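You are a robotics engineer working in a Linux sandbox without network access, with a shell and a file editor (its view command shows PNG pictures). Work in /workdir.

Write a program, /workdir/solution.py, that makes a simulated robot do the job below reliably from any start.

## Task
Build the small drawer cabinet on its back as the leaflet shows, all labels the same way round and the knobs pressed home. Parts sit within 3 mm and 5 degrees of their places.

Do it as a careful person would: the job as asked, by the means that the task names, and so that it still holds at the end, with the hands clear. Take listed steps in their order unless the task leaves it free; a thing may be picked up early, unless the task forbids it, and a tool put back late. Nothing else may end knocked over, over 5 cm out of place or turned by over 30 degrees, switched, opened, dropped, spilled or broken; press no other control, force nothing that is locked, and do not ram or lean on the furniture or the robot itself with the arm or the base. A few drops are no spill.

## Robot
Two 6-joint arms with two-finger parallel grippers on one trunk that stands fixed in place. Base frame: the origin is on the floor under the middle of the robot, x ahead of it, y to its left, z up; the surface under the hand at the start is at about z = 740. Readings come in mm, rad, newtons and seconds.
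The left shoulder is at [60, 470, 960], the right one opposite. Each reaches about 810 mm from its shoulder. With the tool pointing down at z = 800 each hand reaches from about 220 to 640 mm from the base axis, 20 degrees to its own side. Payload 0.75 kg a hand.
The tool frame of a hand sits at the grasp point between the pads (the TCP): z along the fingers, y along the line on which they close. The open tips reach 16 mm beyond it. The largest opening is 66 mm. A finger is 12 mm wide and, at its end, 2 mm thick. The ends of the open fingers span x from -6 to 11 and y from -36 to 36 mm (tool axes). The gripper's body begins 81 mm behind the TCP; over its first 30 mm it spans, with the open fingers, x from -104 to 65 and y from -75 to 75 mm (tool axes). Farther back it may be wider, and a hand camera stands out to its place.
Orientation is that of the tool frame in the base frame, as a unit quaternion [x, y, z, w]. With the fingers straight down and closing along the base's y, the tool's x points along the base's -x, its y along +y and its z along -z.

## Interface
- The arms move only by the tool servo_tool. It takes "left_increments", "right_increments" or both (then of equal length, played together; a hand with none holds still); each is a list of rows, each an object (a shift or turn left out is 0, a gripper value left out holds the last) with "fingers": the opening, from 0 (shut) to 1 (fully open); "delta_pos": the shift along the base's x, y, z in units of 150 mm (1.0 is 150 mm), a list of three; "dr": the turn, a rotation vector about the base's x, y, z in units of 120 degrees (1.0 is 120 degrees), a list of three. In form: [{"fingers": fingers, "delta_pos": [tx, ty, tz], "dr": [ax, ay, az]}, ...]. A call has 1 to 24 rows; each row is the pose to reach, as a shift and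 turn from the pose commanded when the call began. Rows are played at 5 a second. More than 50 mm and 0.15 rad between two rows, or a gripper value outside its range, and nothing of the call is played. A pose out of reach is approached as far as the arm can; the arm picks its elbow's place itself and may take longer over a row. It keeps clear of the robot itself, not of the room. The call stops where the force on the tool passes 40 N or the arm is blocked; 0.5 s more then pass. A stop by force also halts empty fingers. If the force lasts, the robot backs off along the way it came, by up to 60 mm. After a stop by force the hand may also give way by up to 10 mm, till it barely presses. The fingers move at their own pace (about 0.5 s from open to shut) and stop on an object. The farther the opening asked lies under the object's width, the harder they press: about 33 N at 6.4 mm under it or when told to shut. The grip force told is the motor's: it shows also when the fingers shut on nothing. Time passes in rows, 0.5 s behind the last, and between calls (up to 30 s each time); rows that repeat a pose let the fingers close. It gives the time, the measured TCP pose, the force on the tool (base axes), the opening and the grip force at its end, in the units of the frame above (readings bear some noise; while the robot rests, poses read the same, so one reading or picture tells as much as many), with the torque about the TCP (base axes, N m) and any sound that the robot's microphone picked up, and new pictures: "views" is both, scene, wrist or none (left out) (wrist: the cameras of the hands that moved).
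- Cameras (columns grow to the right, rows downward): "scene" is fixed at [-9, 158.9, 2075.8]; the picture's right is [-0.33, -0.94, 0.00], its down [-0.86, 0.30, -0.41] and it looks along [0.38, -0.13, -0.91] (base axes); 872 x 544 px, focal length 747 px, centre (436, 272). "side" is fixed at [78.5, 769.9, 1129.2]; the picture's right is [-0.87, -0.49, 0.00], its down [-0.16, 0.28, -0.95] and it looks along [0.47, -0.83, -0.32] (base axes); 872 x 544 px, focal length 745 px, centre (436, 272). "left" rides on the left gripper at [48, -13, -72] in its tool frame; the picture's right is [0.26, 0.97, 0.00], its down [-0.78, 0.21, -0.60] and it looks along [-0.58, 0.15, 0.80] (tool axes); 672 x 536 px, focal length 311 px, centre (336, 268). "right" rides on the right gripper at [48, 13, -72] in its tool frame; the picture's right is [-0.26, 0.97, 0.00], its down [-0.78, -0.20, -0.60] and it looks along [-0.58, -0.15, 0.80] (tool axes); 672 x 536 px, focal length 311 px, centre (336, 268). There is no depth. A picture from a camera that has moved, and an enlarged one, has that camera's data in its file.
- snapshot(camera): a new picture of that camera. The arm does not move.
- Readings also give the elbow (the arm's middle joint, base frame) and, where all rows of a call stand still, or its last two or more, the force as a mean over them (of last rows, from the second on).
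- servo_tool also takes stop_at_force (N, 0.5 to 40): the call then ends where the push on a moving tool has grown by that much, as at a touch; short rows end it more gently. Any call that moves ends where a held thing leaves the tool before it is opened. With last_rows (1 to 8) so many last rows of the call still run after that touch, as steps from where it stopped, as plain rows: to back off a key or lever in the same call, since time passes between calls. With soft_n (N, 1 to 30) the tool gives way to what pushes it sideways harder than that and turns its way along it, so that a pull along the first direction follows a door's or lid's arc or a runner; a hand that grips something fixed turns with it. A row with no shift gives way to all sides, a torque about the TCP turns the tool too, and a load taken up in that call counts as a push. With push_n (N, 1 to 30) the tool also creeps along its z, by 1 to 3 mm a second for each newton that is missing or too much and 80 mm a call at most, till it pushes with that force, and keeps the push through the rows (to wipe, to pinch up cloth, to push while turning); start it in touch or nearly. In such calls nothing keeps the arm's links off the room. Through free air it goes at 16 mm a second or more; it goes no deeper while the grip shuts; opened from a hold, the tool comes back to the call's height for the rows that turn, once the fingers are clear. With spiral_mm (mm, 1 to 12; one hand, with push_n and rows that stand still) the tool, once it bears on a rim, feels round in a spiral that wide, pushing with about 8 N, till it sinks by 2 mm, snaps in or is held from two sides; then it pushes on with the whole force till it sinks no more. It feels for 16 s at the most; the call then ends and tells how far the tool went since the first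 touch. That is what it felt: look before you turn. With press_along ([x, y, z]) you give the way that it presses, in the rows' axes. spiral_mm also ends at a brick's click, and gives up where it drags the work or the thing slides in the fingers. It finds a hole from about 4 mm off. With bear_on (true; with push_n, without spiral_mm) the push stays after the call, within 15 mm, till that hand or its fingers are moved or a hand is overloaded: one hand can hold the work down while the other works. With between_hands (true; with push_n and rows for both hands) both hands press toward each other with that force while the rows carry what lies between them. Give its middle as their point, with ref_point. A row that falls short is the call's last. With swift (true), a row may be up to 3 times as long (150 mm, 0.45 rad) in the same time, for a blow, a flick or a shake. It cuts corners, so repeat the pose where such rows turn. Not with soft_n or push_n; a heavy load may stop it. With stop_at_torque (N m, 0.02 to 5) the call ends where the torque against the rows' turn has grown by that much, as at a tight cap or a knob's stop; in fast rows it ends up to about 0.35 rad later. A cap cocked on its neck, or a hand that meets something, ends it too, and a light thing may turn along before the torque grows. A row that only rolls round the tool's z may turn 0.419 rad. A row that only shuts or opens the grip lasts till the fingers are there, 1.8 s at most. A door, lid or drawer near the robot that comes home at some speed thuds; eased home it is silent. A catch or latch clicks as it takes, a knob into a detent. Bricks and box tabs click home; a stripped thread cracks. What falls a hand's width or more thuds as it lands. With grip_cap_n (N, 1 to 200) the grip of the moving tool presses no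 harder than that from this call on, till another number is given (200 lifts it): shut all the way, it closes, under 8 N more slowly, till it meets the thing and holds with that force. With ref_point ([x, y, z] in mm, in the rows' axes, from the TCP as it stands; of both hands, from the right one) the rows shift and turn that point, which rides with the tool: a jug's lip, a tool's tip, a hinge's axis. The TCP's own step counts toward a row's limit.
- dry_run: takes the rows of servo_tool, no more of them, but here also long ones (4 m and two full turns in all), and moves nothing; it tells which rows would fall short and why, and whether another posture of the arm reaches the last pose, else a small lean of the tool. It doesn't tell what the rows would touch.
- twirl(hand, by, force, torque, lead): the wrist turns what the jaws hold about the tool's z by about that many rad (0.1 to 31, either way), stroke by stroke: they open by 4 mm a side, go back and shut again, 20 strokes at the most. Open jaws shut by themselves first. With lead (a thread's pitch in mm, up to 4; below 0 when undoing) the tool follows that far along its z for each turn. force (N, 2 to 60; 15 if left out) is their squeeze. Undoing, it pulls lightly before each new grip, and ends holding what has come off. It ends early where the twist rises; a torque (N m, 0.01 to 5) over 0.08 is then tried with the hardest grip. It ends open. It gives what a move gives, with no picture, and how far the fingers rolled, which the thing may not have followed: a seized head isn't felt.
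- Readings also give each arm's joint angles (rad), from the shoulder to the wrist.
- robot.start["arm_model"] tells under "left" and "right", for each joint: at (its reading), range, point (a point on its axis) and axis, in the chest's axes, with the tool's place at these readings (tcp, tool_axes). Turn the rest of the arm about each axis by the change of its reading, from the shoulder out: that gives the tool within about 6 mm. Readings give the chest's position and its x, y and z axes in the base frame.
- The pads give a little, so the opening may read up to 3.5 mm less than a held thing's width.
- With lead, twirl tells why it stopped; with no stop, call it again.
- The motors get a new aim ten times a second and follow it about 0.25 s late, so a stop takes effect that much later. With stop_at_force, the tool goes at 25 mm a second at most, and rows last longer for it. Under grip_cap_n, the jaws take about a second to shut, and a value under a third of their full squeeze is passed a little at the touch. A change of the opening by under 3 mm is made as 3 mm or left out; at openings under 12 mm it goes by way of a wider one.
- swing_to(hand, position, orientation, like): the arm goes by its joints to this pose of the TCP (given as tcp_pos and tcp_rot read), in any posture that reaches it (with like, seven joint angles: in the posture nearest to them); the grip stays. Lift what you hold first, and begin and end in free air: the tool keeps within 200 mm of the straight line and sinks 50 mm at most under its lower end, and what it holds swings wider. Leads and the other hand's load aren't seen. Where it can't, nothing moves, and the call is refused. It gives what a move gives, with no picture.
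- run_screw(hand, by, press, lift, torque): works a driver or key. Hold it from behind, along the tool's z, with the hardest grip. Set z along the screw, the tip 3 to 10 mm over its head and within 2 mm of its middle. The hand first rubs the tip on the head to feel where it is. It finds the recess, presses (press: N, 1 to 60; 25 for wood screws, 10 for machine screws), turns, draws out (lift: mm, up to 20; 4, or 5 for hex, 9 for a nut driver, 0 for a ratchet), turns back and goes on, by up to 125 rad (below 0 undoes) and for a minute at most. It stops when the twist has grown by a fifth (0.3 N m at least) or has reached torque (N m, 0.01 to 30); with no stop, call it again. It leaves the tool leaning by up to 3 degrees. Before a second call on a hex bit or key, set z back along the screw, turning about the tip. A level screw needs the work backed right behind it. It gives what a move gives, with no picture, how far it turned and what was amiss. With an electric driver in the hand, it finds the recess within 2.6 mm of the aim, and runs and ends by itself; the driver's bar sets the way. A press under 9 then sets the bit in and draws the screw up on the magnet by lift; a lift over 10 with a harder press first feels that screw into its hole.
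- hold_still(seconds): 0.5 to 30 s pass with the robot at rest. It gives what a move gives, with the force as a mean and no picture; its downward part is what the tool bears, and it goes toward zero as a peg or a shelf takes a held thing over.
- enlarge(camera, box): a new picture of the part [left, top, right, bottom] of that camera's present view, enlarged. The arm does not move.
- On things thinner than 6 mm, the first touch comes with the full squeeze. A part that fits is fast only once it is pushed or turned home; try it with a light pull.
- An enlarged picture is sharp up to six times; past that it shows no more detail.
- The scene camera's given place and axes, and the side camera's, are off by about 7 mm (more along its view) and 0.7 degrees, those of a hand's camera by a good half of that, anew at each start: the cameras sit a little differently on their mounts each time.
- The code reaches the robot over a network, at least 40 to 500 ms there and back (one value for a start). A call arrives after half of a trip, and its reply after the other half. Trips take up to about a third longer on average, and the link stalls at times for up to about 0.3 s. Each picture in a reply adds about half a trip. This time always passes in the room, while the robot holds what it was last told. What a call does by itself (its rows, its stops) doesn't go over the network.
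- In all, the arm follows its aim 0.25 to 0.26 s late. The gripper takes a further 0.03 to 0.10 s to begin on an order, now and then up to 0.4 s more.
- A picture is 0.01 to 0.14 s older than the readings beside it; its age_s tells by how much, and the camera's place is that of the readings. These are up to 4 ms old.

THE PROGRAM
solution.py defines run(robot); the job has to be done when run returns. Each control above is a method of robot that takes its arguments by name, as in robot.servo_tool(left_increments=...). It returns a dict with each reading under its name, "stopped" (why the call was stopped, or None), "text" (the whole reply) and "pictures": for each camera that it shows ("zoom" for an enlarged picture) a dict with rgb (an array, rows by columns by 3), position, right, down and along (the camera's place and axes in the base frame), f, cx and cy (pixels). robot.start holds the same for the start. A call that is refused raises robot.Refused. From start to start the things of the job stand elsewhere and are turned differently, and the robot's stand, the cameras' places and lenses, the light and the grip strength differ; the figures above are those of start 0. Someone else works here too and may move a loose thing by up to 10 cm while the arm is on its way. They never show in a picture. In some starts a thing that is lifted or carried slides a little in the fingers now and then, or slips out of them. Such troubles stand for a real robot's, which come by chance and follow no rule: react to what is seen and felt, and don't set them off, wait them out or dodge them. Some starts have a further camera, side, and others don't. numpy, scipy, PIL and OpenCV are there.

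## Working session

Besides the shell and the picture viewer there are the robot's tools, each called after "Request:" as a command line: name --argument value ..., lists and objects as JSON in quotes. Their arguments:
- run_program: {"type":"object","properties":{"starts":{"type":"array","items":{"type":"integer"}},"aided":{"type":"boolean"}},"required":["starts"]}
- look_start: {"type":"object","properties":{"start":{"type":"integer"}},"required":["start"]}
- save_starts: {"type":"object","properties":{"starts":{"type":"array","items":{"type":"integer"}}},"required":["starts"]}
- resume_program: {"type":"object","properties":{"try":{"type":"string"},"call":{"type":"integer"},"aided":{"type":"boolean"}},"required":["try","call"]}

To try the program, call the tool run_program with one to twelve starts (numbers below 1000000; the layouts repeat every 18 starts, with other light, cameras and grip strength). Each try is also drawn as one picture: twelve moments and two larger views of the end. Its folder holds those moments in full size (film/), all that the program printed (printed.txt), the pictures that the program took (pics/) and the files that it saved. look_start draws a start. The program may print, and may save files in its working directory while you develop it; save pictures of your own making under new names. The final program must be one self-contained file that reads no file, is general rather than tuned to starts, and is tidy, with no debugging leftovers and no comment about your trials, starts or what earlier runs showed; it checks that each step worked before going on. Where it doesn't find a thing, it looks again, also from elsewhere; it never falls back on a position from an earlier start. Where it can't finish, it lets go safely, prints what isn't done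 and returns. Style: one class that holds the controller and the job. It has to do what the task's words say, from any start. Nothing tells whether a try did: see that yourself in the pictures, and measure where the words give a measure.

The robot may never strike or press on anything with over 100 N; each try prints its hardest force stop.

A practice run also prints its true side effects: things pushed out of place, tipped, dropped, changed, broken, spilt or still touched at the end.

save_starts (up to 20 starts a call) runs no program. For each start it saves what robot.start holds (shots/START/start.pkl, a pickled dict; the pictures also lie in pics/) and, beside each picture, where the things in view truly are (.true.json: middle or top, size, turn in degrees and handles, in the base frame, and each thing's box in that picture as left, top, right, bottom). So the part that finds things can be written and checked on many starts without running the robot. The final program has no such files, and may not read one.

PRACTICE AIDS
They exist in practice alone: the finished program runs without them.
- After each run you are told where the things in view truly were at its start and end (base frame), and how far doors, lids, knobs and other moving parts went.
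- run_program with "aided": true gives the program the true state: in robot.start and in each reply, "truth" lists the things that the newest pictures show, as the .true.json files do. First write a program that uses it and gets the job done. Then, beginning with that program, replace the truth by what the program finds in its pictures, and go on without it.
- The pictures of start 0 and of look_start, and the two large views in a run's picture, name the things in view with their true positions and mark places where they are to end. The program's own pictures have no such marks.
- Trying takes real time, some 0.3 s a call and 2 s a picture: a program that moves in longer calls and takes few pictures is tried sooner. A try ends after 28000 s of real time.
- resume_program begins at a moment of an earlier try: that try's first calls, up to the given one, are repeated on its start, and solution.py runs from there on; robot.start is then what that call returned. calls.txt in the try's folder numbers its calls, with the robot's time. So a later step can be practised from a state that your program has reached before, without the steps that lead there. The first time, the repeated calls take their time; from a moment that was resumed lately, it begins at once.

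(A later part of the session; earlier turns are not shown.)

```bash
cd /workdir && ls && wc -l p/*.py devkit.py && cat mk.sh && cat p/a_geom.py p/b_kit.py
```

```text
__pycache__
an1.py
an10.py
an11.py
an12.py
an13.py
an14.py
an15.py
an1b.py
an2.py
an3.py
an4.py
an5.py
an6.py
an7.py
an8.py
an9.py
dev0.py
devkit.py
kin0.py
lib.py
lib0.py
mk.sh
mont.py
p
pics
rows.pkl
runs
shots
solution.py
start0
t
tr.py
v
vis0.py
vis1.py
x
   129 p/a_geom.py
   287 p/b_kit.py
   295 p/c_arm.py
   227 p/d_see.py
   329 p/e_find.py
   271 p/f_hand.py
   286 p/g_job.py
     3 p/z_run.py
    77 devkit.py
  1904 total
#!/bin/bash
# mk.sh [experiment file] [resume checkpoint]: builds lib.py (offline) and solution.py
cd /workdir
cat p/[a-y]_*.py devkit.py > lib.py
if [ -z "$1" ]; then cat p/[a-z]_*.py > solution.py; else cat lib.py "$1" > solution.py; fi
if [ -n "$2" ]; then echo "RESUME = '/workdir/$2'" >> solution.py; python -c "
from lib import *
print('resume at call', Dev.restore('$2')._n)"; fi
python -m py_compile solution.py
"""Builds the small drawer cabinet on its back with two arms and their hand cameras.

Lengths are in mm. A pose is a 4 x 4 matrix, and a box is the matrix that maps the cube
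[-1, 1]^3 onto it. Most helpers take whole stacks of them.
"""
from types import SimpleNamespace as Record

import cv2
import numpy as np
from scipy.optimize import least_squares, linear_sum_assignment
from scipy.spatial.transform import Rotation

X, Y, Z = np.eye(3)
CUBE = np.array([(x, y, z) for x in (-1, 1) for y in (-1, 1) for z in (-1, 1)], float)


# ---------------------------------------------------------------------------- geometry

def pose(axes=np.eye(3), place=np.zeros(3)):
    T = np.zeros(np.broadcast_shapes(np.shape(axes)[:-2], np.shape(place)[:-1]) + (4, 4))
    T[..., :3, :3], T[..., :3, 3], T[..., 3, 3] = axes, place, 1
    return T


def spin(vector):
    vector = np.asarray(vector, float)
    return Rotation.from_rotvec(vector.reshape(-1, 3)).as_matrix().reshape(vector.shape + (3,))


def unspin(axes):
    return Rotation.from_matrix(axes.reshape(-1, 3, 3)).as_rotvec().reshape(axes.shape[:-1])


def shift(x=0, y=0, z=0):
    return pose(place=np.stack(np.broadcast_arrays(x, y, z), -1))


def turn(axis, degrees):
    return pose(spin(np.radians(degrees)[..., None] * axis))


def flat(x, y, z, degrees):
    return shift(x, y, z) @ turn(Z, degrees)


def twist(six):
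    return pose(spin(six[..., 3:]), six[..., :3])


def untwist(T):
    return np.concatenate([T[..., :3, 3], unspin(T[..., :3, :3])], -1)


def inv(T):
    back = np.swapaxes(T[..., :3, :3], -1, -2)
    return pose(back, -(back @ T[..., :3, 3:])[..., 0])


def apply(T, points):
    return np.atleast_2d(points) @ np.swapaxes(T[..., :3, :3], -1, -2) + T[..., None, :3, 3]


def at(T):
    return T[..., :3, 3]


def heading(vector):
    return np.degrees(np.arctan2(vector[..., 1], vector[..., 0]))


def wrap(degrees, period=360):
    return (degrees + period / 2) % period - period / 2


def norm(vector):
    return np.linalg.norm(vector, axis=-1)


def grid(*ranges):
    return [a.ravel() for a in np.meshgrid(*ranges, indexing="ij")]


def between(A, B, share):
    """The poses at these shares of the straight way from A to B."""
    share = np.asarray(share, float)[..., None]
    return pose(A[:3, :3] @ spin(share * unspin(A[:3, :3].T @ B[:3, :3])), at(A) + share * (at(B) - at(A)))


def boxes(*spans):
    """Boxes from rows of x0, x1, y0, y1, z0, z1."""
    spans = np.reshape(spans, (-1, 3, 2)).astype(float)
    return pose(np.eye(3) * np.ptp(spans, axis=2)[:, None] / 2, spans.mean(2))


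def grown(some, margin):
    some = some.copy()
    some[..., :3, :3] *= 1 + margin / np.linalg.norm(some[..., :3, :3], axis=-2, keepdims=True)
    return some


def gap(movers, others, far=40.0):
    """For each stack of boxes in movers, its least distance from the others (separating axes)."""
    out = np.full(len(movers), far)
    a, b = np.linalg.norm(movers[..., :3, :3], axis=-2), np.linalg.norm(others[:, :3, :3], axis=-2)
    axes = others[:, :3, :3] / b[:, None]
    offsets = np.einsum("pnmi,mij->pnmj", at(movers)[:, :, None] - at(others), axes, optimize=True)
    p, n, m = np.nonzero(norm(np.maximum(abs(offsets) - b, 0)) - norm(a)[..., None] < far)
    a, b, t = a[p, n], b[m], offsets[p, n, m]
    R = np.swapaxes(axes[m], 1, 2) @ (movers[p, n, :3, :3] / a[:, None])
    S, i, j = abs(R), [1, 2, 0], [2, 0, 1]
    faces = abs(t) - b - (S * a[:, None]).sum(2)
    own_faces = abs((R * t[..., None]).sum(1)) - a - (S * b[..., None]).sum(1)
    crossed = (abs(t[:, j, None] * R[:, i] - t[:, i, None] * R[:, j]) - 0.05
               - b[:, i, None] * S[:, j] - b[:, j, None] * S[:, i]
               - a[:, None, i] * S[..., j] - a[:, None, j] * S[..., i]) / np.sqrt(np.maximum(1 - R * R, 1e-6))
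    np.minimum.at(out, p, np.hstack([faces, own_faces, crossed.reshape(-1, 9)]).max(1))
    return out


def hidden(eye, points, screens):
    """Which points lie in or behind any of the boxes, seen from the eye."""
    back = np.linalg.inv(screens)
    origin = apply(back, eye[None]).astype(np.float32)
    rays = ((points - eye) @ np.swapaxes(back[:, :3, :3], 1, 2) + 1e-9).astype(np.float32)
    middle, half = -origin / rays, 1 / abs(rays)
    enter, leave = (middle - half).max(2), (middle + half).min(2)
    return ((enter < leave) & (enter > 0) & (enter < 1)).any(0)


# ---------------------------------------------------------------------------- the kit
# A part's frame has its origin in the middle of its underside and x along its length.

TABLE = 740.0
BOARD_TOP, GROOVE_FLOOR, CARCASS_TOP = 12.0, 4.0, 100.0
GROOVE_X, HOUSINGS = 95.5, (-81.0, -27.0, 27.0, 81.0)
RACK_FLOOR, RACK_SLOTS = 8.0, 36.0 * np.arange(-3, 4)
TRAY_TOP, TRAY_HOLES = 12.0, np.array([(-128, y, 12.0) for y in range(-100, 101, 50)])
NO_SIDE = np.zeros(3)


def outline(x0, x1, y0, y1, z, bright=1):
    """The edges of a level rectangle, each with the side on which the picture is brighter."""
    return [((x0, y0, z), (x1, y0, z), bright * Y), ((x0, y1, z), (x1, y1, z), -bright * Y),
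            ((x0, y0, z), (x0, y1, z), bright * X), ((x1, y0, z), (x1, y1, z), -bright * X)]


def posts(xs, ys, z0, z1):
    return [((x, y, z0), (x, y, z1), NO_SIDE) for x in xs for y in ys]


def make_shape(kind, size, edges, solid=None, marks=(), step=3.0):
    """A part's hull, the boxes that hide things, points along its edges, and telling bright-dark pairs."""
    hull = boxes((-size[0] / 2, size[0] / 2, -size[1] / 2, size[1] / 2, 0, size[2]))
    rows = []
    for a, b, bright in edges:
        a, b = np.array(a, float), np.array(b, float)
        count = max(1, int(norm(b - a) / step))
        rows += [(a + (b - a) * (k + 0.5) / count, (b - a) / norm(b - a), bright) for k in range(count)]
    points, along, bright = np.swapaxes(rows, 0, 1)
    return Record(kind=kind, size=np.array(size, float), hull=hull, points=points, along=along, bright=bright,
                  solid=grown(hull if solid is None else boxes(*solid), -0.12),
                  marks=np.array(marks or [(NO_SIDE, NO_SIDE)], float))


def board_shape():
    edges = outline(-111, 111, -99, 99, BOARD_TOP)
    for x in (-GROOVE_X, GROOVE_X):
        edges += outline(x - 4.8, x + 4.8, -89.3, 89.3, BOARD_TOP, -1)
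    return make_shape("board", (222, 198, BOARD_TOP), edges, step=4.0)


def side_shape():
    """The housings face +y."""
    ends = [-89] + [x + d for x in HOUSINGS for d in (-3.3, 3.3)] + [89]
    front, _, *short = outline(-89, 89, -4.5, 4.5, 96)
    edges = [front] + short + posts((-89, 89), (-4.5, 4.5), 0, 96) + outline(-89, 89, -4.5, 4.5, 0, 0)[:2]
    solid = [(-89, 89, -4.5, 1.5, 0, 96)]
    for x0, x1 in zip(ends[::2], ends[1::2]):
        solid.append((x0, x1, -4.5, 4.5, 0, 96))
        edges.append(((x0, 4.5, 96), (x1, 4.5, 96), -Y))
    for x in HOUSINGS:
        back, _, *cheeks = outline(x - 3.3, x + 3.3, 1.5, 4.5, 96, -1)
        edges += [back] + cheeks + posts((x - 3.3, x + 3.3), (4.5,), 0, 96)
    marks = [((x + s * 5.6, 3, 96), (x + s, 3, 96)) for x in HOUSINGS for s in (-1, 1)]
    return make_shape("side", (178, 9, 96), edges, solid, marks)


def panel_shape(kind, length, slot=None, marks=()):
    a = length / 2
    edges = posts((-a, a), (-3, 3), 0, 88) + outline(-a, a, -3, 3, 0, 0)[:2]
    if slot is None:
        return make_shape(kind, (length, 6, 88), edges + outline(-a, a, -3, 3, 88))
    edges += posts((-3.3, 3.3), (-3, 3), *slot) + outline(-3.3, 3.3, -3, 3, 44, 0)[:2]
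    for x0, x1 in [(-a, -3.3), (3.3, a)] if slot[1] == 88 else [(-a, a)]:
        edges += outline(x0, x1, -3, 3, 88)
    solid = [(-a, -3.3, -3, 3, 0, 88), (3.3, a, -3, 3, 0, 88), (-a, a, -3, 3, 44 - slot[0], 88 - slot[0])]
    return make_shape(kind, (length, 6, 88), edges, solid, marks)


def ring(radius, z, bright, count=12):
    """The edges of a level circle; bright is 1 where its inside is the brighter side."""
    rim = apply(turn(Z, np.arange(count + 1) * 360 / count), X)[:, 0] * radius / np.cos(np.pi / count)
    return [(a + z * Z, b + z * Z, -bright * (a + b)) for a, b in zip(rim, rim[1:])]


def drawer_shape(length):
    """It stands on its back with the coloured front on top; the label lies toward -y, the open side toward +y."""
    a = length / 2
    edges = (outline(-a, a, -23.5, 23.5, 88, 0) + outline(-a, a, -23.5, 23.5, 82, 0) + outline(-a, a, -23.5, 21.5, 0, 0)
             + posts((-a, a), (-23.5, 21.5), 0, 82) + outline(-22, 22, -20.5, -11.5, 88) + ring(4, 88, 0)
             + posts((4 - a, a - 4), (21.5,), 5, 82) + outline(4 - a, a - 4, 0, 21.5, 5, 0)[1:2])
    solid = [(-a, a, -23.5, 23.5, 82, 88), (-a, a, -23.5, -19.5, 0, 88), (-a, a, -23.5, 21.5, 0, 5),
             (-a, 4 - a, -23.5, 21.5, 0, 88), (a - 4, a, -23.5, 21.5, 0, 88)]
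    shape = make_shape("drawer", (length, 47, 88), edges, solid)
    xs, ys, zs = np.linspace(8 - a, a - 8, int(a / 6)), (-15, -5, 5, 15), range(12, 80, 12)
    shape.painted = np.vstack([np.transpose(g) for g in (
        grid(xs, ys[1:], (82, 88)), grid(xs, (-23.5, 23.5), 85), grid((-a, a), ys, 85))])
    shape.bare = np.vstack([np.transpose(g) for g in (
        grid(xs, (-23.5, -19.5), zs), grid(xs, ys, (0, 5)), grid((-a, 4 - a, a - 4, a), ys, zs))])
    return shape


BOARD, SIDE = board_shape(), side_shape()
PLAIN = panel_shape("plain panel", 187)
SLOTTED = panel_shape("slotted panel", 187, (44, 88),
                      [((s * 7, y, 88), (s * 1.5, y, 88)) for s in (-1, 1) for y in (-1, 1)])
UPRIGHT = panel_shape("upright", 101, (0, 44),
                      [((s * 45, 0, 88), (s * x, 0, 88)) for s in (-1, 1) for x in (56, 65, 75, 85)])
RACK = make_shape("rack", (200, 250, 30), outline(-100, 100, -125, 125, RACK_FLOOR, 0),
                  [(-100, 100, -125, 125, 0, RACK_FLOOR), (-45, 45, -125, 125, 0, 30)])
TRAY = make_shape("tray", (300, 250, TRAY_TOP), outline(-150, 150, -125, 125, TRAY_TOP, 0), step=5.0)
LEAFLET = make_shape("leaflet", (4, 420, 297), posts((0,), (-210, 210), 0, 297) + outline(0, 1, -210, 210, 0, 0)[2:3])
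DRAWER, WIDE_DRAWER = drawer_shape(87), drawer_shape(181)
# A knob from its peg's tip upward, in round slices: bottom, top, radius.
KNOB_SLICES = np.array([(0, 6, 3.7), (6, 7.3, 6.2), (7.3, 13, 5.1), (13, 15.5, 7.2), (15.5, 22.3, 9), (22.3, 24, 8)])
KNOB = make_shape("knob", (18, 18, 24), ring(8, 24, 1), [(-6, 6, -6, 6, 6, 24)])
KNOB_LYING = shift(z=7.7) @ turn(Y, 73) @ shift(z=-12)
# The drawers as the leaflet places them: name, shape, x and y on the board.
DRAWERS = [("wide", WIDE_DRAWER, 0, -54), ("green", DRAWER, -47, 0), ("blue", DRAWER, 47, 0),
           ("red", DRAWER, -47, 54), ("yellow", DRAWER, 47, 54)]
# Colours, counted from the table's: ranges of log red/green, log blue/green and log green.
TINTS = {"table": [(-0.12, 0.1, -0.13, 0.1, -1.2, 0.6)],
         "wide": [(0.06, 0.23, 0.07, 0.32, -0.4, 9), (0.06, 0.36, 0.02, 0.32, 0.25, 9)],
         "green": [(-9, -0.1, -9, -0.08, -9, 9)],
         "blue": [(-9, 0.1, 0.34, 9, -9, 9)],
         "red": [(0.75, 9, -0.3, 0.3, -9, 9)],
         "yellow": [(0.15, 0.6, -9, -0.34, 0.12, 9), (0.15, 0.7, -9, -0.9, -9, 9)],
         "tray": [(0.3, 0.75, -0.45, 0.02, -1.5, 0.05)],
         "wood": [(0.18, 0.55, -0.35, 0.1, -0.15, 9)],
         "paper": [(0.12, 0.36, -0.03, 0.2, 0.15, 9)]}


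# ---------------------------------------------------------------------------- the robot

JOINTS = [0, 1, 3, 4, 5, 6]
# What each joint lags by (rad): a fixed part, and a part for each mm that the wrist is held out.
SAG = np.array([(0, 3.1, -8, 0, -1, 0), (0, -0.0475, 0, 0, 0, 0)]) * 1e-3
FRICTION = np.array([(2.2, 0, 5.8, 2, 2.4, 2), (0, 0.029, 0, 0, 0, 0)]) * 1e-3
STIFFNESS = np.array([43, 265, 227, 10, 37, 10]) * 1e3  # N mm for each rad of lag
OFFSET_SPREAD = (0.015, 0.012, 0.012, 0.04, 0.025, 0.045)  # how far the joints may be off their readings, rad
TIP, FULL_OPENING = 16.0, 66.0
PALM = boxes((-19, 21, -76, 76, -96, -70), (-36, 34, -76, 76, -99, -93), (-39, 26, -23, 23, -132, -86),
             (-114, -39, -23, 23, -139, -92), (20, 68, -28, 28, -95, -68), (-36, 36, -36, 36, -215, -130))
# A finger in slices: x0, x1, how far its inner and outer faces stand from the opening, z0, z1.
FINGER = np.array([(-3.5, 9.5, 0, 4.5, 10, 16), (-7, 12, 0.5, 7.5, 4, 10), (-10, 14, 1, 11, -4, 4),
                   (-13, 18, 2, 16, -14, -4), (-19, 23, 3, 21, -28, -14), (-26, 31, 4, 27, -70, -28)])
ROBOT_BODY = boxes((-200, 180, -640, 640, 700, 835), (-60, 150, 380, 560, 835, 910),
                   (-60, 150, -560, -380, 835, 910), (-200, 60, -120, 120, 835, 1700))
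WALL = boxes((-400, 1000, -800, -605, 700, 1700))  # the table's right end stands at a wall


def fingertip_shape():
    """The outline of the fully open fingertips, as a hand's camera sees it."""
    edges = []
    for mirror in (1, 1, 1), (1, -1, 1):
        a, b, c, d, e = np.array([(11.5, 42.85, 0), (8.26, 36, 16.1), (8.26, 32.8, 16.1), (-1.2, 32.8, 16.1),
                                  (-7.16, 34.45, 0)]) * mirror
        edges += [(a, b, X), (c, d, -Y * mirror), (d, e, -Y * mirror)]
    return make_shape("fingertips", (1, 1, 1), edges, step=1.0)


FINGERTIPS = fingertip_shape()
PINCH, APPROACH = 12.0, 55.0  # how far beyond the TCP the fingers pinch; how far back a grip begins


def pinches(xs, leans, height, width, opening, near=30, tolerance=1.5, sink=0.0):
    """Tool poses that close across a part's y from above and lean along its length.

    The hand settles within the tolerance when it is near, and then goes lower than the pose by the sink.
    """
    x, lean, half_turn = grid(xs, leans, (0, 180))
    poses = shift(x, 0, height) @ turn(Y, lean) @ turn(Z, half_turn) @ turn(X, 180) @ shift(-3.5, 0, -PINCH)
    return Record(poses=poses, width=width, opening=opening, near=near, tolerance=tolerance, sink=sink,
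                  cost=(x / 70) ** 2 + (lean / 55) ** 2, few=(x * lean >= 0) & np.isin(abs(x), (0, max(xs))) & (lean % 15 == 0))


def reframed(grips, *frames):
    """The same grips in each of these frames."""
    poses = np.reshape(frames, (-1, 1, 4, 4)) @ grips.poses
    return Record(**{**vars(grips), "poses": poses.reshape(-1, 4, 4), "cost": np.tile(grips.cost, len(poses))})


BOARD_GRIPS = reframed(pinches(range(-70, 71, 10), (-25, -15, 0, 15, 25), BOARD_TOP - 0.5, 10.7, 17.5, 12, 0.7),
                       flat(-105.2, 0, 0, 90), flat(105.2, 0, 0, 90))
STANDING_KNOB_GRIPS = reframed(pinches([0], (-30, -15, 0, 15, 30), 19, 18, 32, tolerance=0.7),
                               turn(Z, np.arange(0, 180, 30)))
LYING_KNOB_GRIPS = pinches([0], (-27, -35, -43), 19.5, 18, 30, tolerance=0.7, sink=1.0)
# A lying knob is carried across its head, or end to end.
KNOB_CARRYING_GRIPS = [
    reframed(pinches([0], range(-30, 31, 15), -0.5, 18, 28, tolerance=0.7, sink=2.0), shift(z=19) @ turn(Y, -73)),
    reframed(pinches([0], range(-30, 31, 10), 7.5, 24, 36, tolerance=0.7, sink=4.5), inv(KNOB_LYING) @ turn(Z, 90))]


def drawer_carrying_grips(shape):
    """Across the front or the back, and through the open side round an end wall."""
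    a, wall = shape.size[0] / 2, pose(np.column_stack([Z, X, Y]), 44 * Z)
    return [reframed(pinches((10 - a, 0, a - 10), range(-60, 61, 10), 85, 47, 64), np.eye(4), shift(z=88) @ turn(Y, 180)),
            reframed(pinches((-20, -10, 0), range(-60, 61, 10), 14, 4, 22), shift(2 - a) @ wall, shift(a - 2) @ wall)]


# ---------------------------------------------------------------------------- the leaflet's steps
# The fits are tighter than the arms are exact. So a part goes in with one bottom corner first, is pressed
# lightly against the walls at that corner, and only then is set straight.

def leaning(shape, signs, steps, waist=0.0):
    """Poses of a part, counted from its place, that lead with the bottom corner of these signs.

    A step holds how far the part dips toward that corner lengthwise and crosswise (degrees), the corner's
    shift outward, lengthwise and crosswise, and upward (mm), and its push outward and downward (N).
    The crosswise dip turns about the height of the waist.
    """
    (sx, sy), (pitch, roll, x, y, z) = signs, np.transpose(steps)[:5]
    end, flank = shift(sx * shape.size[0] / 2), shift(0, sy * shape.size[1] / 2, waist)
    return shift(sx * x, sy * y, z) @ flank @ turn(X, -sy * roll) @ inv(flank) @ end @ turn(Y, sx * pitch) @ inv(end)


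def askew(signs, steps):
    """Poses of a panel, counted from its place, from the crosswise shifts of both ends, and lengthwise and up."""
    (sx, sy), (a, b, x, z) = signs, np.transpose(steps)
    return flat(sx * x, sy * (a + b) / 2, z, sx * sy * np.degrees(np.arcsin((a - b) / PLAIN.size[0])))


def corner_place(name, shape, grips, homes, steps, waist=0.0, signs=((1, 1), (1, -1), (-1, 1), (-1, -1)), costs=0.0):
    ways = [Record(home=home, signs=s, poses=home @ leaning(shape, s, steps, waist)) for home in homes for s in signs]
    return Record(name=name, shape=shape, grips=grips, ways=ways, costs=costs, steps=np.array(steps), waist=waist)


def side_place(sign):
    steps = [(4, 14, -5, -4, 20, 0, 0, 0), (4, 14, -5, -4, 4, 0, 0, 0), (4, 14, 0, 0, 3, 0.6, 0.6, 0.3),
             (4, 0, 0, 0, 0, 0.7, 0.4, 0.3), (0, 0, 0, 0, -1, 0.5, 0, 0.7), (0, 0, 0, 0, -1, 0, 0, 1.2)]
    return corner_place("side", SIDE, pinches(range(-40, 41, 10), range(-45, 46, 5), 82, 9, 24),
                        [flat(sign * GROOVE_X, 0, GROOVE_FLOOR, sign * 90)], steps)


def panel_place(shape, y):
    """A panel goes down askew between the sides, then swings straight so that its ends latch into the housings."""
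    ahead = 3 if abs(y) > 50 else 20
    steps = [(ahead, ahead - 64, 0, 100), (ahead, ahead - 64, 0, 74), (3, -42, 3, 74), (-1, -42, 3, 74), (0, -8, 0, 74),
             (0, 5, 0, 74), (0, -5, 0, 74), (5, 0, 0, 74), (-5, 0, 0, 74), (0, 0, 0, 74), (0, 0, 0, -1.5)]
    homes = [(flat(0, y, BOARD_TOP, angle), np.sign(y) * sign) for angle, sign in ((0, 1), (180, -1))]
    ways = [Record(home=home, poses=home @ askew((end, sign), steps)) for home, sign in homes for end in (1, -1)]
    xs = [x for x in range(-40, 41, 10) if shape is PLAIN or abs(x) > 15]
    return Record(name=shape.kind, shape=shape, grips=pinches(xs, range(-45, 46, 5), 74, 6, 22), ways=ways, costs=0.0)


def upright_place():
    steps = [(10, 10, -5, -3, 100, 0, 0, 0), (10, 10, -5, -3, 84, 0, 0, 0), (10, 10, -0.2, -3, 84, 0.7, 0, 0),
             (8, 10, -1.2, -3, 76, 0.5, 0, 1), (4, 10, -0.5, -3, 74, 0.3, 0, 1), (0, 10, 0, -3, 66, 0, 0, 0),
             (0, 10, 0, -3, 50, 0, 0, 0), (0, 10, 0, -3, 43.4, 0, 0, 0), (0, 10, 0, 0, 42.5, 0, 0.8, 1),
             (0, 5, 0, 0, 41, 0, 0.8, 1), (0, 0, 0, 0, 36, 0, 0.3, 1), (0, 0, 0, 0, -1, 0, 0, 0.5)]
    return corner_place("upright", UPRIGHT, pinches(range(-35, 36, 5), range(-45, 46, 5), 74, 6, 22),
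                        [flat(0, HOUSINGS[2], BOARD_TOP, angle) for angle in (90, -90)], steps, 44.0)


def drawer_place(colour, shape, x, y):
    """The fingers stay above the carcass: the drawer sinks the last centimetre by itself."""
    dip = np.degrees(np.arcsin(12 / shape.size[0]))
    steps = [(dip, 14, -5, -4, 100, 0, 0, 0), (dip, 14, -5, -4, 82, 0, 0, 0), (dip, 14, 0, -4, 82, 0.7, 0, 0),
             (0, 14, 0, -4, 82, 0.7, 0, 0), (0, 14, 0, 0, 82, 0.2, 0.7, 0), (0, 0, 0, 0, 81, 0, 0.7, 0.3),
             (0, 0, 0, 0, 70, 0, 0.3, 0.5), (0, 0, 0, 0, 11.5, 0, 0.5, 0)]
    return corner_place(colour + " drawer", shape, pinches(range(-20, 21, 10), range(-35, 36, 5), 85, 47, 62),
                        [shift(x, y, BOARD_TOP)], steps, signs=((1, -1), (-1, -1)), costs=(0.5 * (x > 0), 0.5 * (x < 0)))


def knob_place(colour, x, y):
    homes = flat(x, y, BOARD_TOP + 82, np.arange(0, 360, 30))
    return Record(name="knob", shape=KNOB, grips=STANDING_KNOB_GRIPS, drawer=colour + " drawer", costs=0.0,
                  ways=[Record(home=home, poses=home @ shift(z=np.array([22, 0]))) for home in homes])


CARCASS = ([side_place(1), side_place(-1)] + [panel_place(PLAIN, HOUSINGS[k]) for k in (0, 1, 3)]
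           + [panel_place(SLOTTED, HOUSINGS[2]), upright_place()])
CELLS = [drawer_place(*row) for row in DRAWERS]
HOLES = [knob_place(colour, x, y) for colour, _, x, y in DRAWERS]

# Where the right hand's camera looks for drawers and knobs, first and then further, and where they are sought.
TRAY_SIDE = [(340, -120), (350, -300), (480, -420), (500, -290), (640, -320), (570, -180)]
WHOLE_TABLE = [(340, -480), (620, -480), (450, -150), (330, 0), (560, -40), (680, -230)]
LOOSE_AREA = (230, 780, -590, 120)

# Rounds of an edge fit: search width (px), number of guesses, their spread, shrinking tolerances (px).
FINE = [(4, 1, 0.0, (2, 1.5, 1.5)), (4, 1, 0.0, (1.5, 1.5))]
NEAR = [(12, 40, 0.7, (5, 4, 3, 2, 2))] + FINE
WIDE = [(40, 150, 1.0, (12, 8, 6, 4, 3, 3)), (10, 30, 0.2, (4, 3, 2, 2))] + FINE


def freedom(mm, rad, up=None, tilt=None):
    """How far a pose may be off: three shifts and three turns in its own axes."""
    tilt = rad if tilt is None else tilt
    return np.array([mm, mm, mm if up is None else up, tilt, tilt, rad], float)


class Setback(Exception):
    """A step did not work out."""
```

```bash
cd /workdir && cat p/c_arm.py
```

```text
class CabinetBuilder:
    """The controller of both arms, and the job."""

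    def __init__(self, robot):
        self.robot = robot
        self.random = np.random.default_rng(0)
        self.left, self.right = self.arms = [self.make_arm(name) for name in ("left", "right")]
        self.things = []
        self.room = np.concatenate([ROBOT_BODY, WALL, boxes((180, 1000, -900, 900, 700, TABLE))])
        self.unexplored = boxes((180, 1000, -900, 900, TABLE, TABLE + 125), (580, 1000, -900, 900, TABLE, 1100))
        self.board = self.rack = self.tray = self.table_edge = self.site = None
        self.done, self.setbacks, self.snapped = [], 0, False
        self.sightings, self.album = [], []
        self.read(robot.start)
        for arm in self.arms:
            picture = robot.start["pictures"][arm.name]
            arm.aim, arm.sent = arm.q, self.order(arm, arm.q)
            arm.mount = arm.told_mount = inv(arm.tool.local) @ self.camera_pose(picture)
            arm.lens, arm.frame = self.lens(picture), np.array(picture["rgb"].shape[1::-1])

    # ------------------------------------------------------------------------ frames

    @staticmethod
    def node(local, parent=None, **more):
        return Record(local=local, parent=parent, **more)

    def world(self, node, view=None):
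        """The node's pose in the base frame: now, or with the hands where they were in a view."""
        if node.parent is not None:
            return self.world(node.parent, view) @ node.local
        hand = next((arm.name for arm in self.arms if arm.tool is node), None)
        return view.hands[hand] if view and hand else node.local

    def attach(self, node, parent):
        T = self.world(node)
        node.local, node.parent = T if parent is None else inv(self.world(parent)) @ T, parent

    def rides_on(self, node, carrier):
        return node is not None and (node is carrier or self.rides_on(node.parent, carrier))

    def add_thing(self, name, shape, T):
        self.things.append(self.node(T, name=name, shape=shape, placed=False))
        return self.things[-1]

    # ------------------------------------------------------------------------ kinematics
    # Joint angles q are the true ones: the motors' readings plus the calibrated offsets.

    def make_arm(self, name):
        model, chest = self.robot.start["arm_model"][name], np.array(self.robot.start["chest position"])
        angles, axes, points, limits = (np.array(model[k], float)[JOINTS] for k in ("at", "axis", "point", "range"))
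        arm = Record(name=name, axes=axes / norm(axes)[:, None], points=points + chest, limits=limits,
                     offsets=np.zeros(6), base=np.eye(4), tool=self.node(np.eye(4)), held=None, grip=None,
                     sag=np.zeros(6), slack=np.zeros(6), in_step=False, fingers=FULL_OPENING, tips_sighting=None)
        links = self.links(arm, -angles)
        # With all angles at zero the arm stands straight up, every axis along one of the base's.
        arm.zero = links[5] @ pose(np.transpose(model["tool_axes"]), model["tcp"] + chest)
        arm.axes = np.round([L[:3, :3] @ a for L, a in zip(links, arm.axes)])
        arm.points = np.array([apply(L, p)[0] for L, p in zip(links, arm.points)])
        arm.points[:, 1], arm.points[3:, 0] = arm.points[0, 1], arm.points[2, 0]
        arm.zero = pose(np.round(arm.zero[:3, :3]), (*arm.points[5, :2], arm.zero[2, 3]))
        arm.shoulder = arm.points[1]
        arm.limbs = pose(place=arm.shoulder) @ boxes((-35, 45, -45, 45, 80, 320), (25, 95, -40, 40, 270, 610))
        return arm

    @staticmethod
    def links(arm, q):
        T, links = np.eye(4), []
        for k in range(6):
            axes = spin(q[..., k, None] * arm.axes[k])
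            T = T @ pose(axes, arm.points[k] - axes @ arm.points[k])
            links.append(T)
        return links

    def forward(self, arm, q):
        return self.links(arm, q)[5] @ arm.zero

    def inverse(self, arm, T):
        """The angles for a pose, elbow up and wrist bent down."""
        motion = T @ inv(arm.zero)
        upper, fore = arm.points[2] - arm.shoulder, arm.points[4] - arm.points[2]
        wrist = apply(motion, arm.points[4])[..., 0, :] - arm.shoulder
        a, b, lean = norm(upper), norm(fore), np.arctan2(upper[0], upper[2])
        bend = np.arccos(np.clip((norm(wrist) ** 2 - a * a - b * b) / (2 * a * b), -1, 1))
        q = np.zeros(T.shape[:-2] + (6,))
        q[..., 0] = arm.axes[0, 2] * np.arctan2(wrist[..., 1], wrist[..., 0])
        q[..., 1] = (np.arctan2(norm(wrist[..., :2]), wrist[..., 2]) - lean
                     - np.arctan2(b * np.sin(bend), a + b * np.cos(bend)))
        q[..., 2] = bend + lean - np.arctan2(fore[0], fore[2])
        basis = np.column_stack([arm.axes[3], arm.axes[4], np.cross(arm.axes[3], arm.axes[4])])
        M = basis.T @ (inv(self.links(arm, q)[2]) @ motion)[..., :3, :3] @ basis
        q[..., 3] = np.arctan2(M[..., 1, 0], -M[..., 2, 0])
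        q[..., 4] = np.arctan2(np.hypot(M[..., 1, 0], M[..., 2, 0]), M[..., 0, 0])
        q[..., 5] = np.arctan2(M[..., 0, 1], M[..., 0, 2]) * np.sign(arm.axes[3] @ arm.axes[5])
        return q

    def angles(self, arm, T):
        return self.inverse(arm, inv(arm.base) @ T)

    def tool_at(self, arm, q):
        return arm.base @ self.forward(arm, q)

    @staticmethod
    def ease(arm, q):
        """Above 0 where the arm can take up these angles; 1 where it has plenty of room."""
        q = q - arm.offsets
        low, high = arm.limits[:, 0] + 0.07, arm.limits[:, 1] - 0.07
        low[[0, 2, 3, 4]], high[[0, 2, 3]] = (-1.0, 0.52, -2.0, 0.2), (1.9, 2.6, 2.0)
        return np.minimum((np.minimum(q - low, high - q) / (0.3, 0.3, 0.5, 0.3, 0.3, 0.3)).min(-1), 1)

    def other(self, arm):
        return self.left if arm is self.right else self.right

    # ------------------------------------------------------------------------ keeping clear

    @staticmethod
    def hand_boxes(opening):
        finger = FINGER + np.array([0, 0, 1, 1, 0, 0]) * opening / 2
        return np.concatenate([boxes(*finger, *finger * (1, 1, -1, -1, 1, 1)), PALM])

    def arm_boxes(self, arm, q, opening=None, load=None):
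        links = self.links(arm, q)
        hand = self.hand_boxes(arm.opening if opening is None else opening)
        hand = hand if load is None else np.concatenate([hand, load])
        limbs = np.stack([links[1] @ arm.limbs[0], links[3] @ arm.limbs[1]], -3)
        return arm.base @ np.concatenate([(links[5] @ arm.zero)[..., None, :, :] @ hand, limbs], -3)

    def obstacles(self, arm=None, skip=()):
        some = [self.room, self.unexplored]
        some += [self.world(t) @ t.shape.hull for t in self.things
                 if not any(t is s for s in skip) and not (arm and t is arm.held)]
        if arm:
            some.append(self.arm_boxes(self.other(arm), self.other(arm).q))
        return np.concatenate(some)

    def clearance(self, arm, qs):
        load = arm.held.local @ arm.held.shape.hull if arm.held else None
        return gap(self.arm_boxes(arm, qs, load=load), self.obstacles(arm))

    # ------------------------------------------------------------------------ moving

    def read(self, reply):
        self.snapped |= "snap" in reply["text"]
        for arm in self.arms:
            told = pose(Rotation.from_quat(reply[arm.name + "_tcp_rot"]).as_matrix(), reply[arm.name + "_tcp_pos"])
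            arm.q = self.inverse(arm, told) + arm.offsets
            arm.tool.local = self.tool_at(arm, arm.q)
            arm.opening = reply[arm.name + "_opening"]
        return reply

    def order(self, arm, q):
        """What to tell the motors so that they come to these angles, against sag and friction."""
        wrist = apply(self.links(arm, q)[2], arm.points[4])[0] - arm.shoulder
        load = np.array([1, norm(wrist[:2])])
        return q - arm.offsets + arm.sag + load @ SAG + load @ FRICTION * arm.slack

    def resync(self, arm):
        """Rows count from the commanded pose, which a stop changes; a swing sets it anew."""
        sent = self.order(arm, arm.q)
        T = self.forward(arm, sent)
        try:
            self.read(self.robot.swing_to(hand=arm.name, position=at(T).tolist(),
                                          orientation=Rotation.from_matrix(T[:3, :3]).as_quat().tolist(),
                                          like=np.insert(sent, 2, 0).tolist()))
        except self.robot.Refused:
            return
        arm.sent, arm.aim, arm.in_step = sent, arm.q, True

    def play(self, arm, path, fingers=None, limit=45.0, **options):
        """Runs through these joint angles, leading each joint by its sag and friction, in rows of limited length."""
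        rows = [arm.sent]
        for q in path:
            arm.slack = np.clip(arm.slack + (q - arm.aim) / 0.001, -1, 1)
            arm.aim = q
            sent = self.order(arm, q)
            step = untwist(inv(self.forward(arm, rows[-1])) @ self.forward(arm, sent))
            count = int(max(norm(step[:3]) / limit, norm(step[3:]) / 0.135)) + 1
            rows += list(np.linspace(rows[-1], sent, count + 1)[1:])
        rows = rows[1:]
        if fingers is not None:
            arm.fingers = float(np.clip(fingers, 0, FULL_OPENING))
        for chunk in np.array_split(np.array(rows), -(-len(rows) // 24)):
            origin, poses = self.forward(arm, arm.sent), self.forward(arm, chunk)
            shifts, turns = (at(poses) - at(origin)) / 150, unspin(poses[:, :3, :3] @ origin[:3, :3].T) / np.radians(120)
            increments = [dict(delta_pos=s.tolist(), dr=t.tolist(), fingers=arm.fingers / FULL_OPENING)
                          for s, t in zip(shifts, turns)]
            reply = self.read(self.robot.servo_tool(**{arm.name + "_increments": increments}, **options))
            arm.sent = chunk[-1]
            if reply["stopped"]:
                arm.sent, arm.aim, arm.slack, arm.in_step = arm.q - arm.offsets, arm.q, np.zeros(6), False
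                raise Setback(f"the {arm.name} arm was stopped: {reply['stopped']}")
        return reply

    def learn_sag(self, arm):
        """In free air, what the joints lag by beyond the model is further sag."""
        arm.sag = np.clip(arm.sag + 0.6 * (arm.sent - self.order(arm, arm.q)), -0.02, 0.02)
        arm.aim = arm.q

    def joint_steps(self, arm, corners, stride=32.0):
        path = []
        for a, b in zip(corners, corners[1:]):
            poses = self.forward(arm, np.linspace(a, b, 13))
            steps = untwist(inv(poses[:-1]) @ poses[1:])
            count = int(12 * max(norm(steps[:, :3]).max() / stride, norm(steps[:, 3:]).max() * 280 / stride)) + 1
            path += list(np.linspace(a, b, count + 1)[1:])

    def raised(self, arm, q, height):
        T = self.tool_at(arm, q)
        inward = (arm.shoulder - at(T)) * (1, 1, 0)
        options = self.angles(arm, pose(place=height * (Z + np.outer((0.2, 0.6, 1.2), inward / norm(inward)))) @ T)
        return next((o for o in options if self.ease(arm, o) > 0), q)

    def route(self, arm, goal):
        """A clear way through joint space, or None."""
        ends = self.clearance(arm, np.array([arm.q, goal]))
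        for attempt in range(40):
            height = (0, 25, 60, 110, 170)[attempt % 5]
            corners = [arm.q, self.raised(arm, arm.q, height), self.raised(arm, goal, height), goal]
            if attempt >= 5:
                via = (corners[1] + corners[2]) / 2 + self.random.normal(size=6) * (0.3, 0.25, 0.3, 0.2, 0.2, 0.5)
                if self.ease(arm, via) <= 0:
                    continue
                corners.insert(2, via)
            corners = corners if height else corners[:1] + corners[2:-2] + corners[-1:]
            dense = self.joint_steps(arm, corners, 12.0)
            rows = np.maximum(np.arange(len(dense)) - 6, 0)
            need = np.minimum(np.minimum(ends[0] + rows, ends[1] + rows[::-1]) - 2, 18)
            if (self.clearance(arm, dense) >= need).all():
                return self.joint_steps(arm, corners)
        return None

    def travel(self, arm, goal, path=None):
        """Goes to these joint angles through free air."""
        if not arm.in_step:
            self.resync(arm)
        path = self.route(arm, goal) if path is None else path
        if path is None and not self.other(arm).held and self.park(self.other(arm)):
            path = self.route(arm, goal)
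        if path is None:
            raise Setback(f"no clear way for the {arm.name} arm")
        path = list(path)
        if arm.held and len(path) > 2:
            path = [(2 * arm.q + path[0]) / 3] + path[:-1] + [(path[-2] + 2 * goal) / 3, goal]
        self.play(arm, path + [goal] * 2)
        self.learn_sag(arm)

    def rest_angles(self, arm):
        return self.angles(arm, flat(300, arm.shoulder[1] * 0.85, 1010, 0) @ turn(Y, 180))

    def park(self, arm):
        """Takes the arm to its own side, high above the table. Tells whether it had to move."""
        if not arm.in_step:
            self.resync(arm)
        goal = self.rest_angles(arm)
        path = self.route(arm, goal) if abs(goal - arm.q).max() > 0.1 else None
        if path is not None:
            self.play(arm, path)
        return path is not None

    def glide(self, arm, *corners, stride=8.0, free=True, **options):
        """Moves the tool along straight lines through these poses. In touch with something, give free=False."""
        poses = [self.tool_at(arm, arm.aim)]
        for T in corners:
            step = untwist(inv(poses[-1]) @ T)
            count = int(max(norm(step[:3]), 120 * norm(step[3:])) / stride) + 1
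            poses += list(between(poses[-1], T, np.arange(1, count + 1) / count))
        path = self.angles(arm, np.array(poses[1:] + poses[-1:]))
        if self.ease(arm, path).min() < -0.15:
            raise Setback(f"out of the {arm.name} arm's reach")
        reply = self.play(arm, path, limit=1.3 * max(stride, 2), **options)
        if free:
            self.learn_sag(arm)
        return reply

    def loaded(self, arm, poses, points, forces):
        """What to aim at so that the soft arm, held at these poses, presses with these forces at these points."""
        q = self.angles(arm, poses)
        torques = [(L[..., :3, :3] @ axis * np.cross(points - apply(L, point)[..., 0, :], forces)).sum(-1)
                   for L, axis, point in zip(arm.base @ np.array(self.links(arm, q)), arm.axes, arm.points)]
        return self.tool_at(arm, q + np.stack(torques, -1) / STIFFNESS)

    def settle(self, arm, T, points=np.zeros((1, 3)), tolerance=0.8, height=1.5):
        """In free air, corrects the tool's pose until these points of its frame are where T puts them."""
        for k in range(6):
            error = apply(arm.tool.local, points) - apply(T, points)
            if norm(error[:, :2]).max() < tolerance + 0.1 * k and abs(error[:, 2]).max() < height:
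                return
            if k > 1 and norm(error).max() > 4:
                arm.sag = np.zeros(6)
                raise Setback(f"something is in the {arm.name} hand's way")
            self.glide(arm, T)

    def set_fingers(self, arm, opening, **options):
        return self.play(arm, [arm.aim] * 3, fingers=opening, **options)
```

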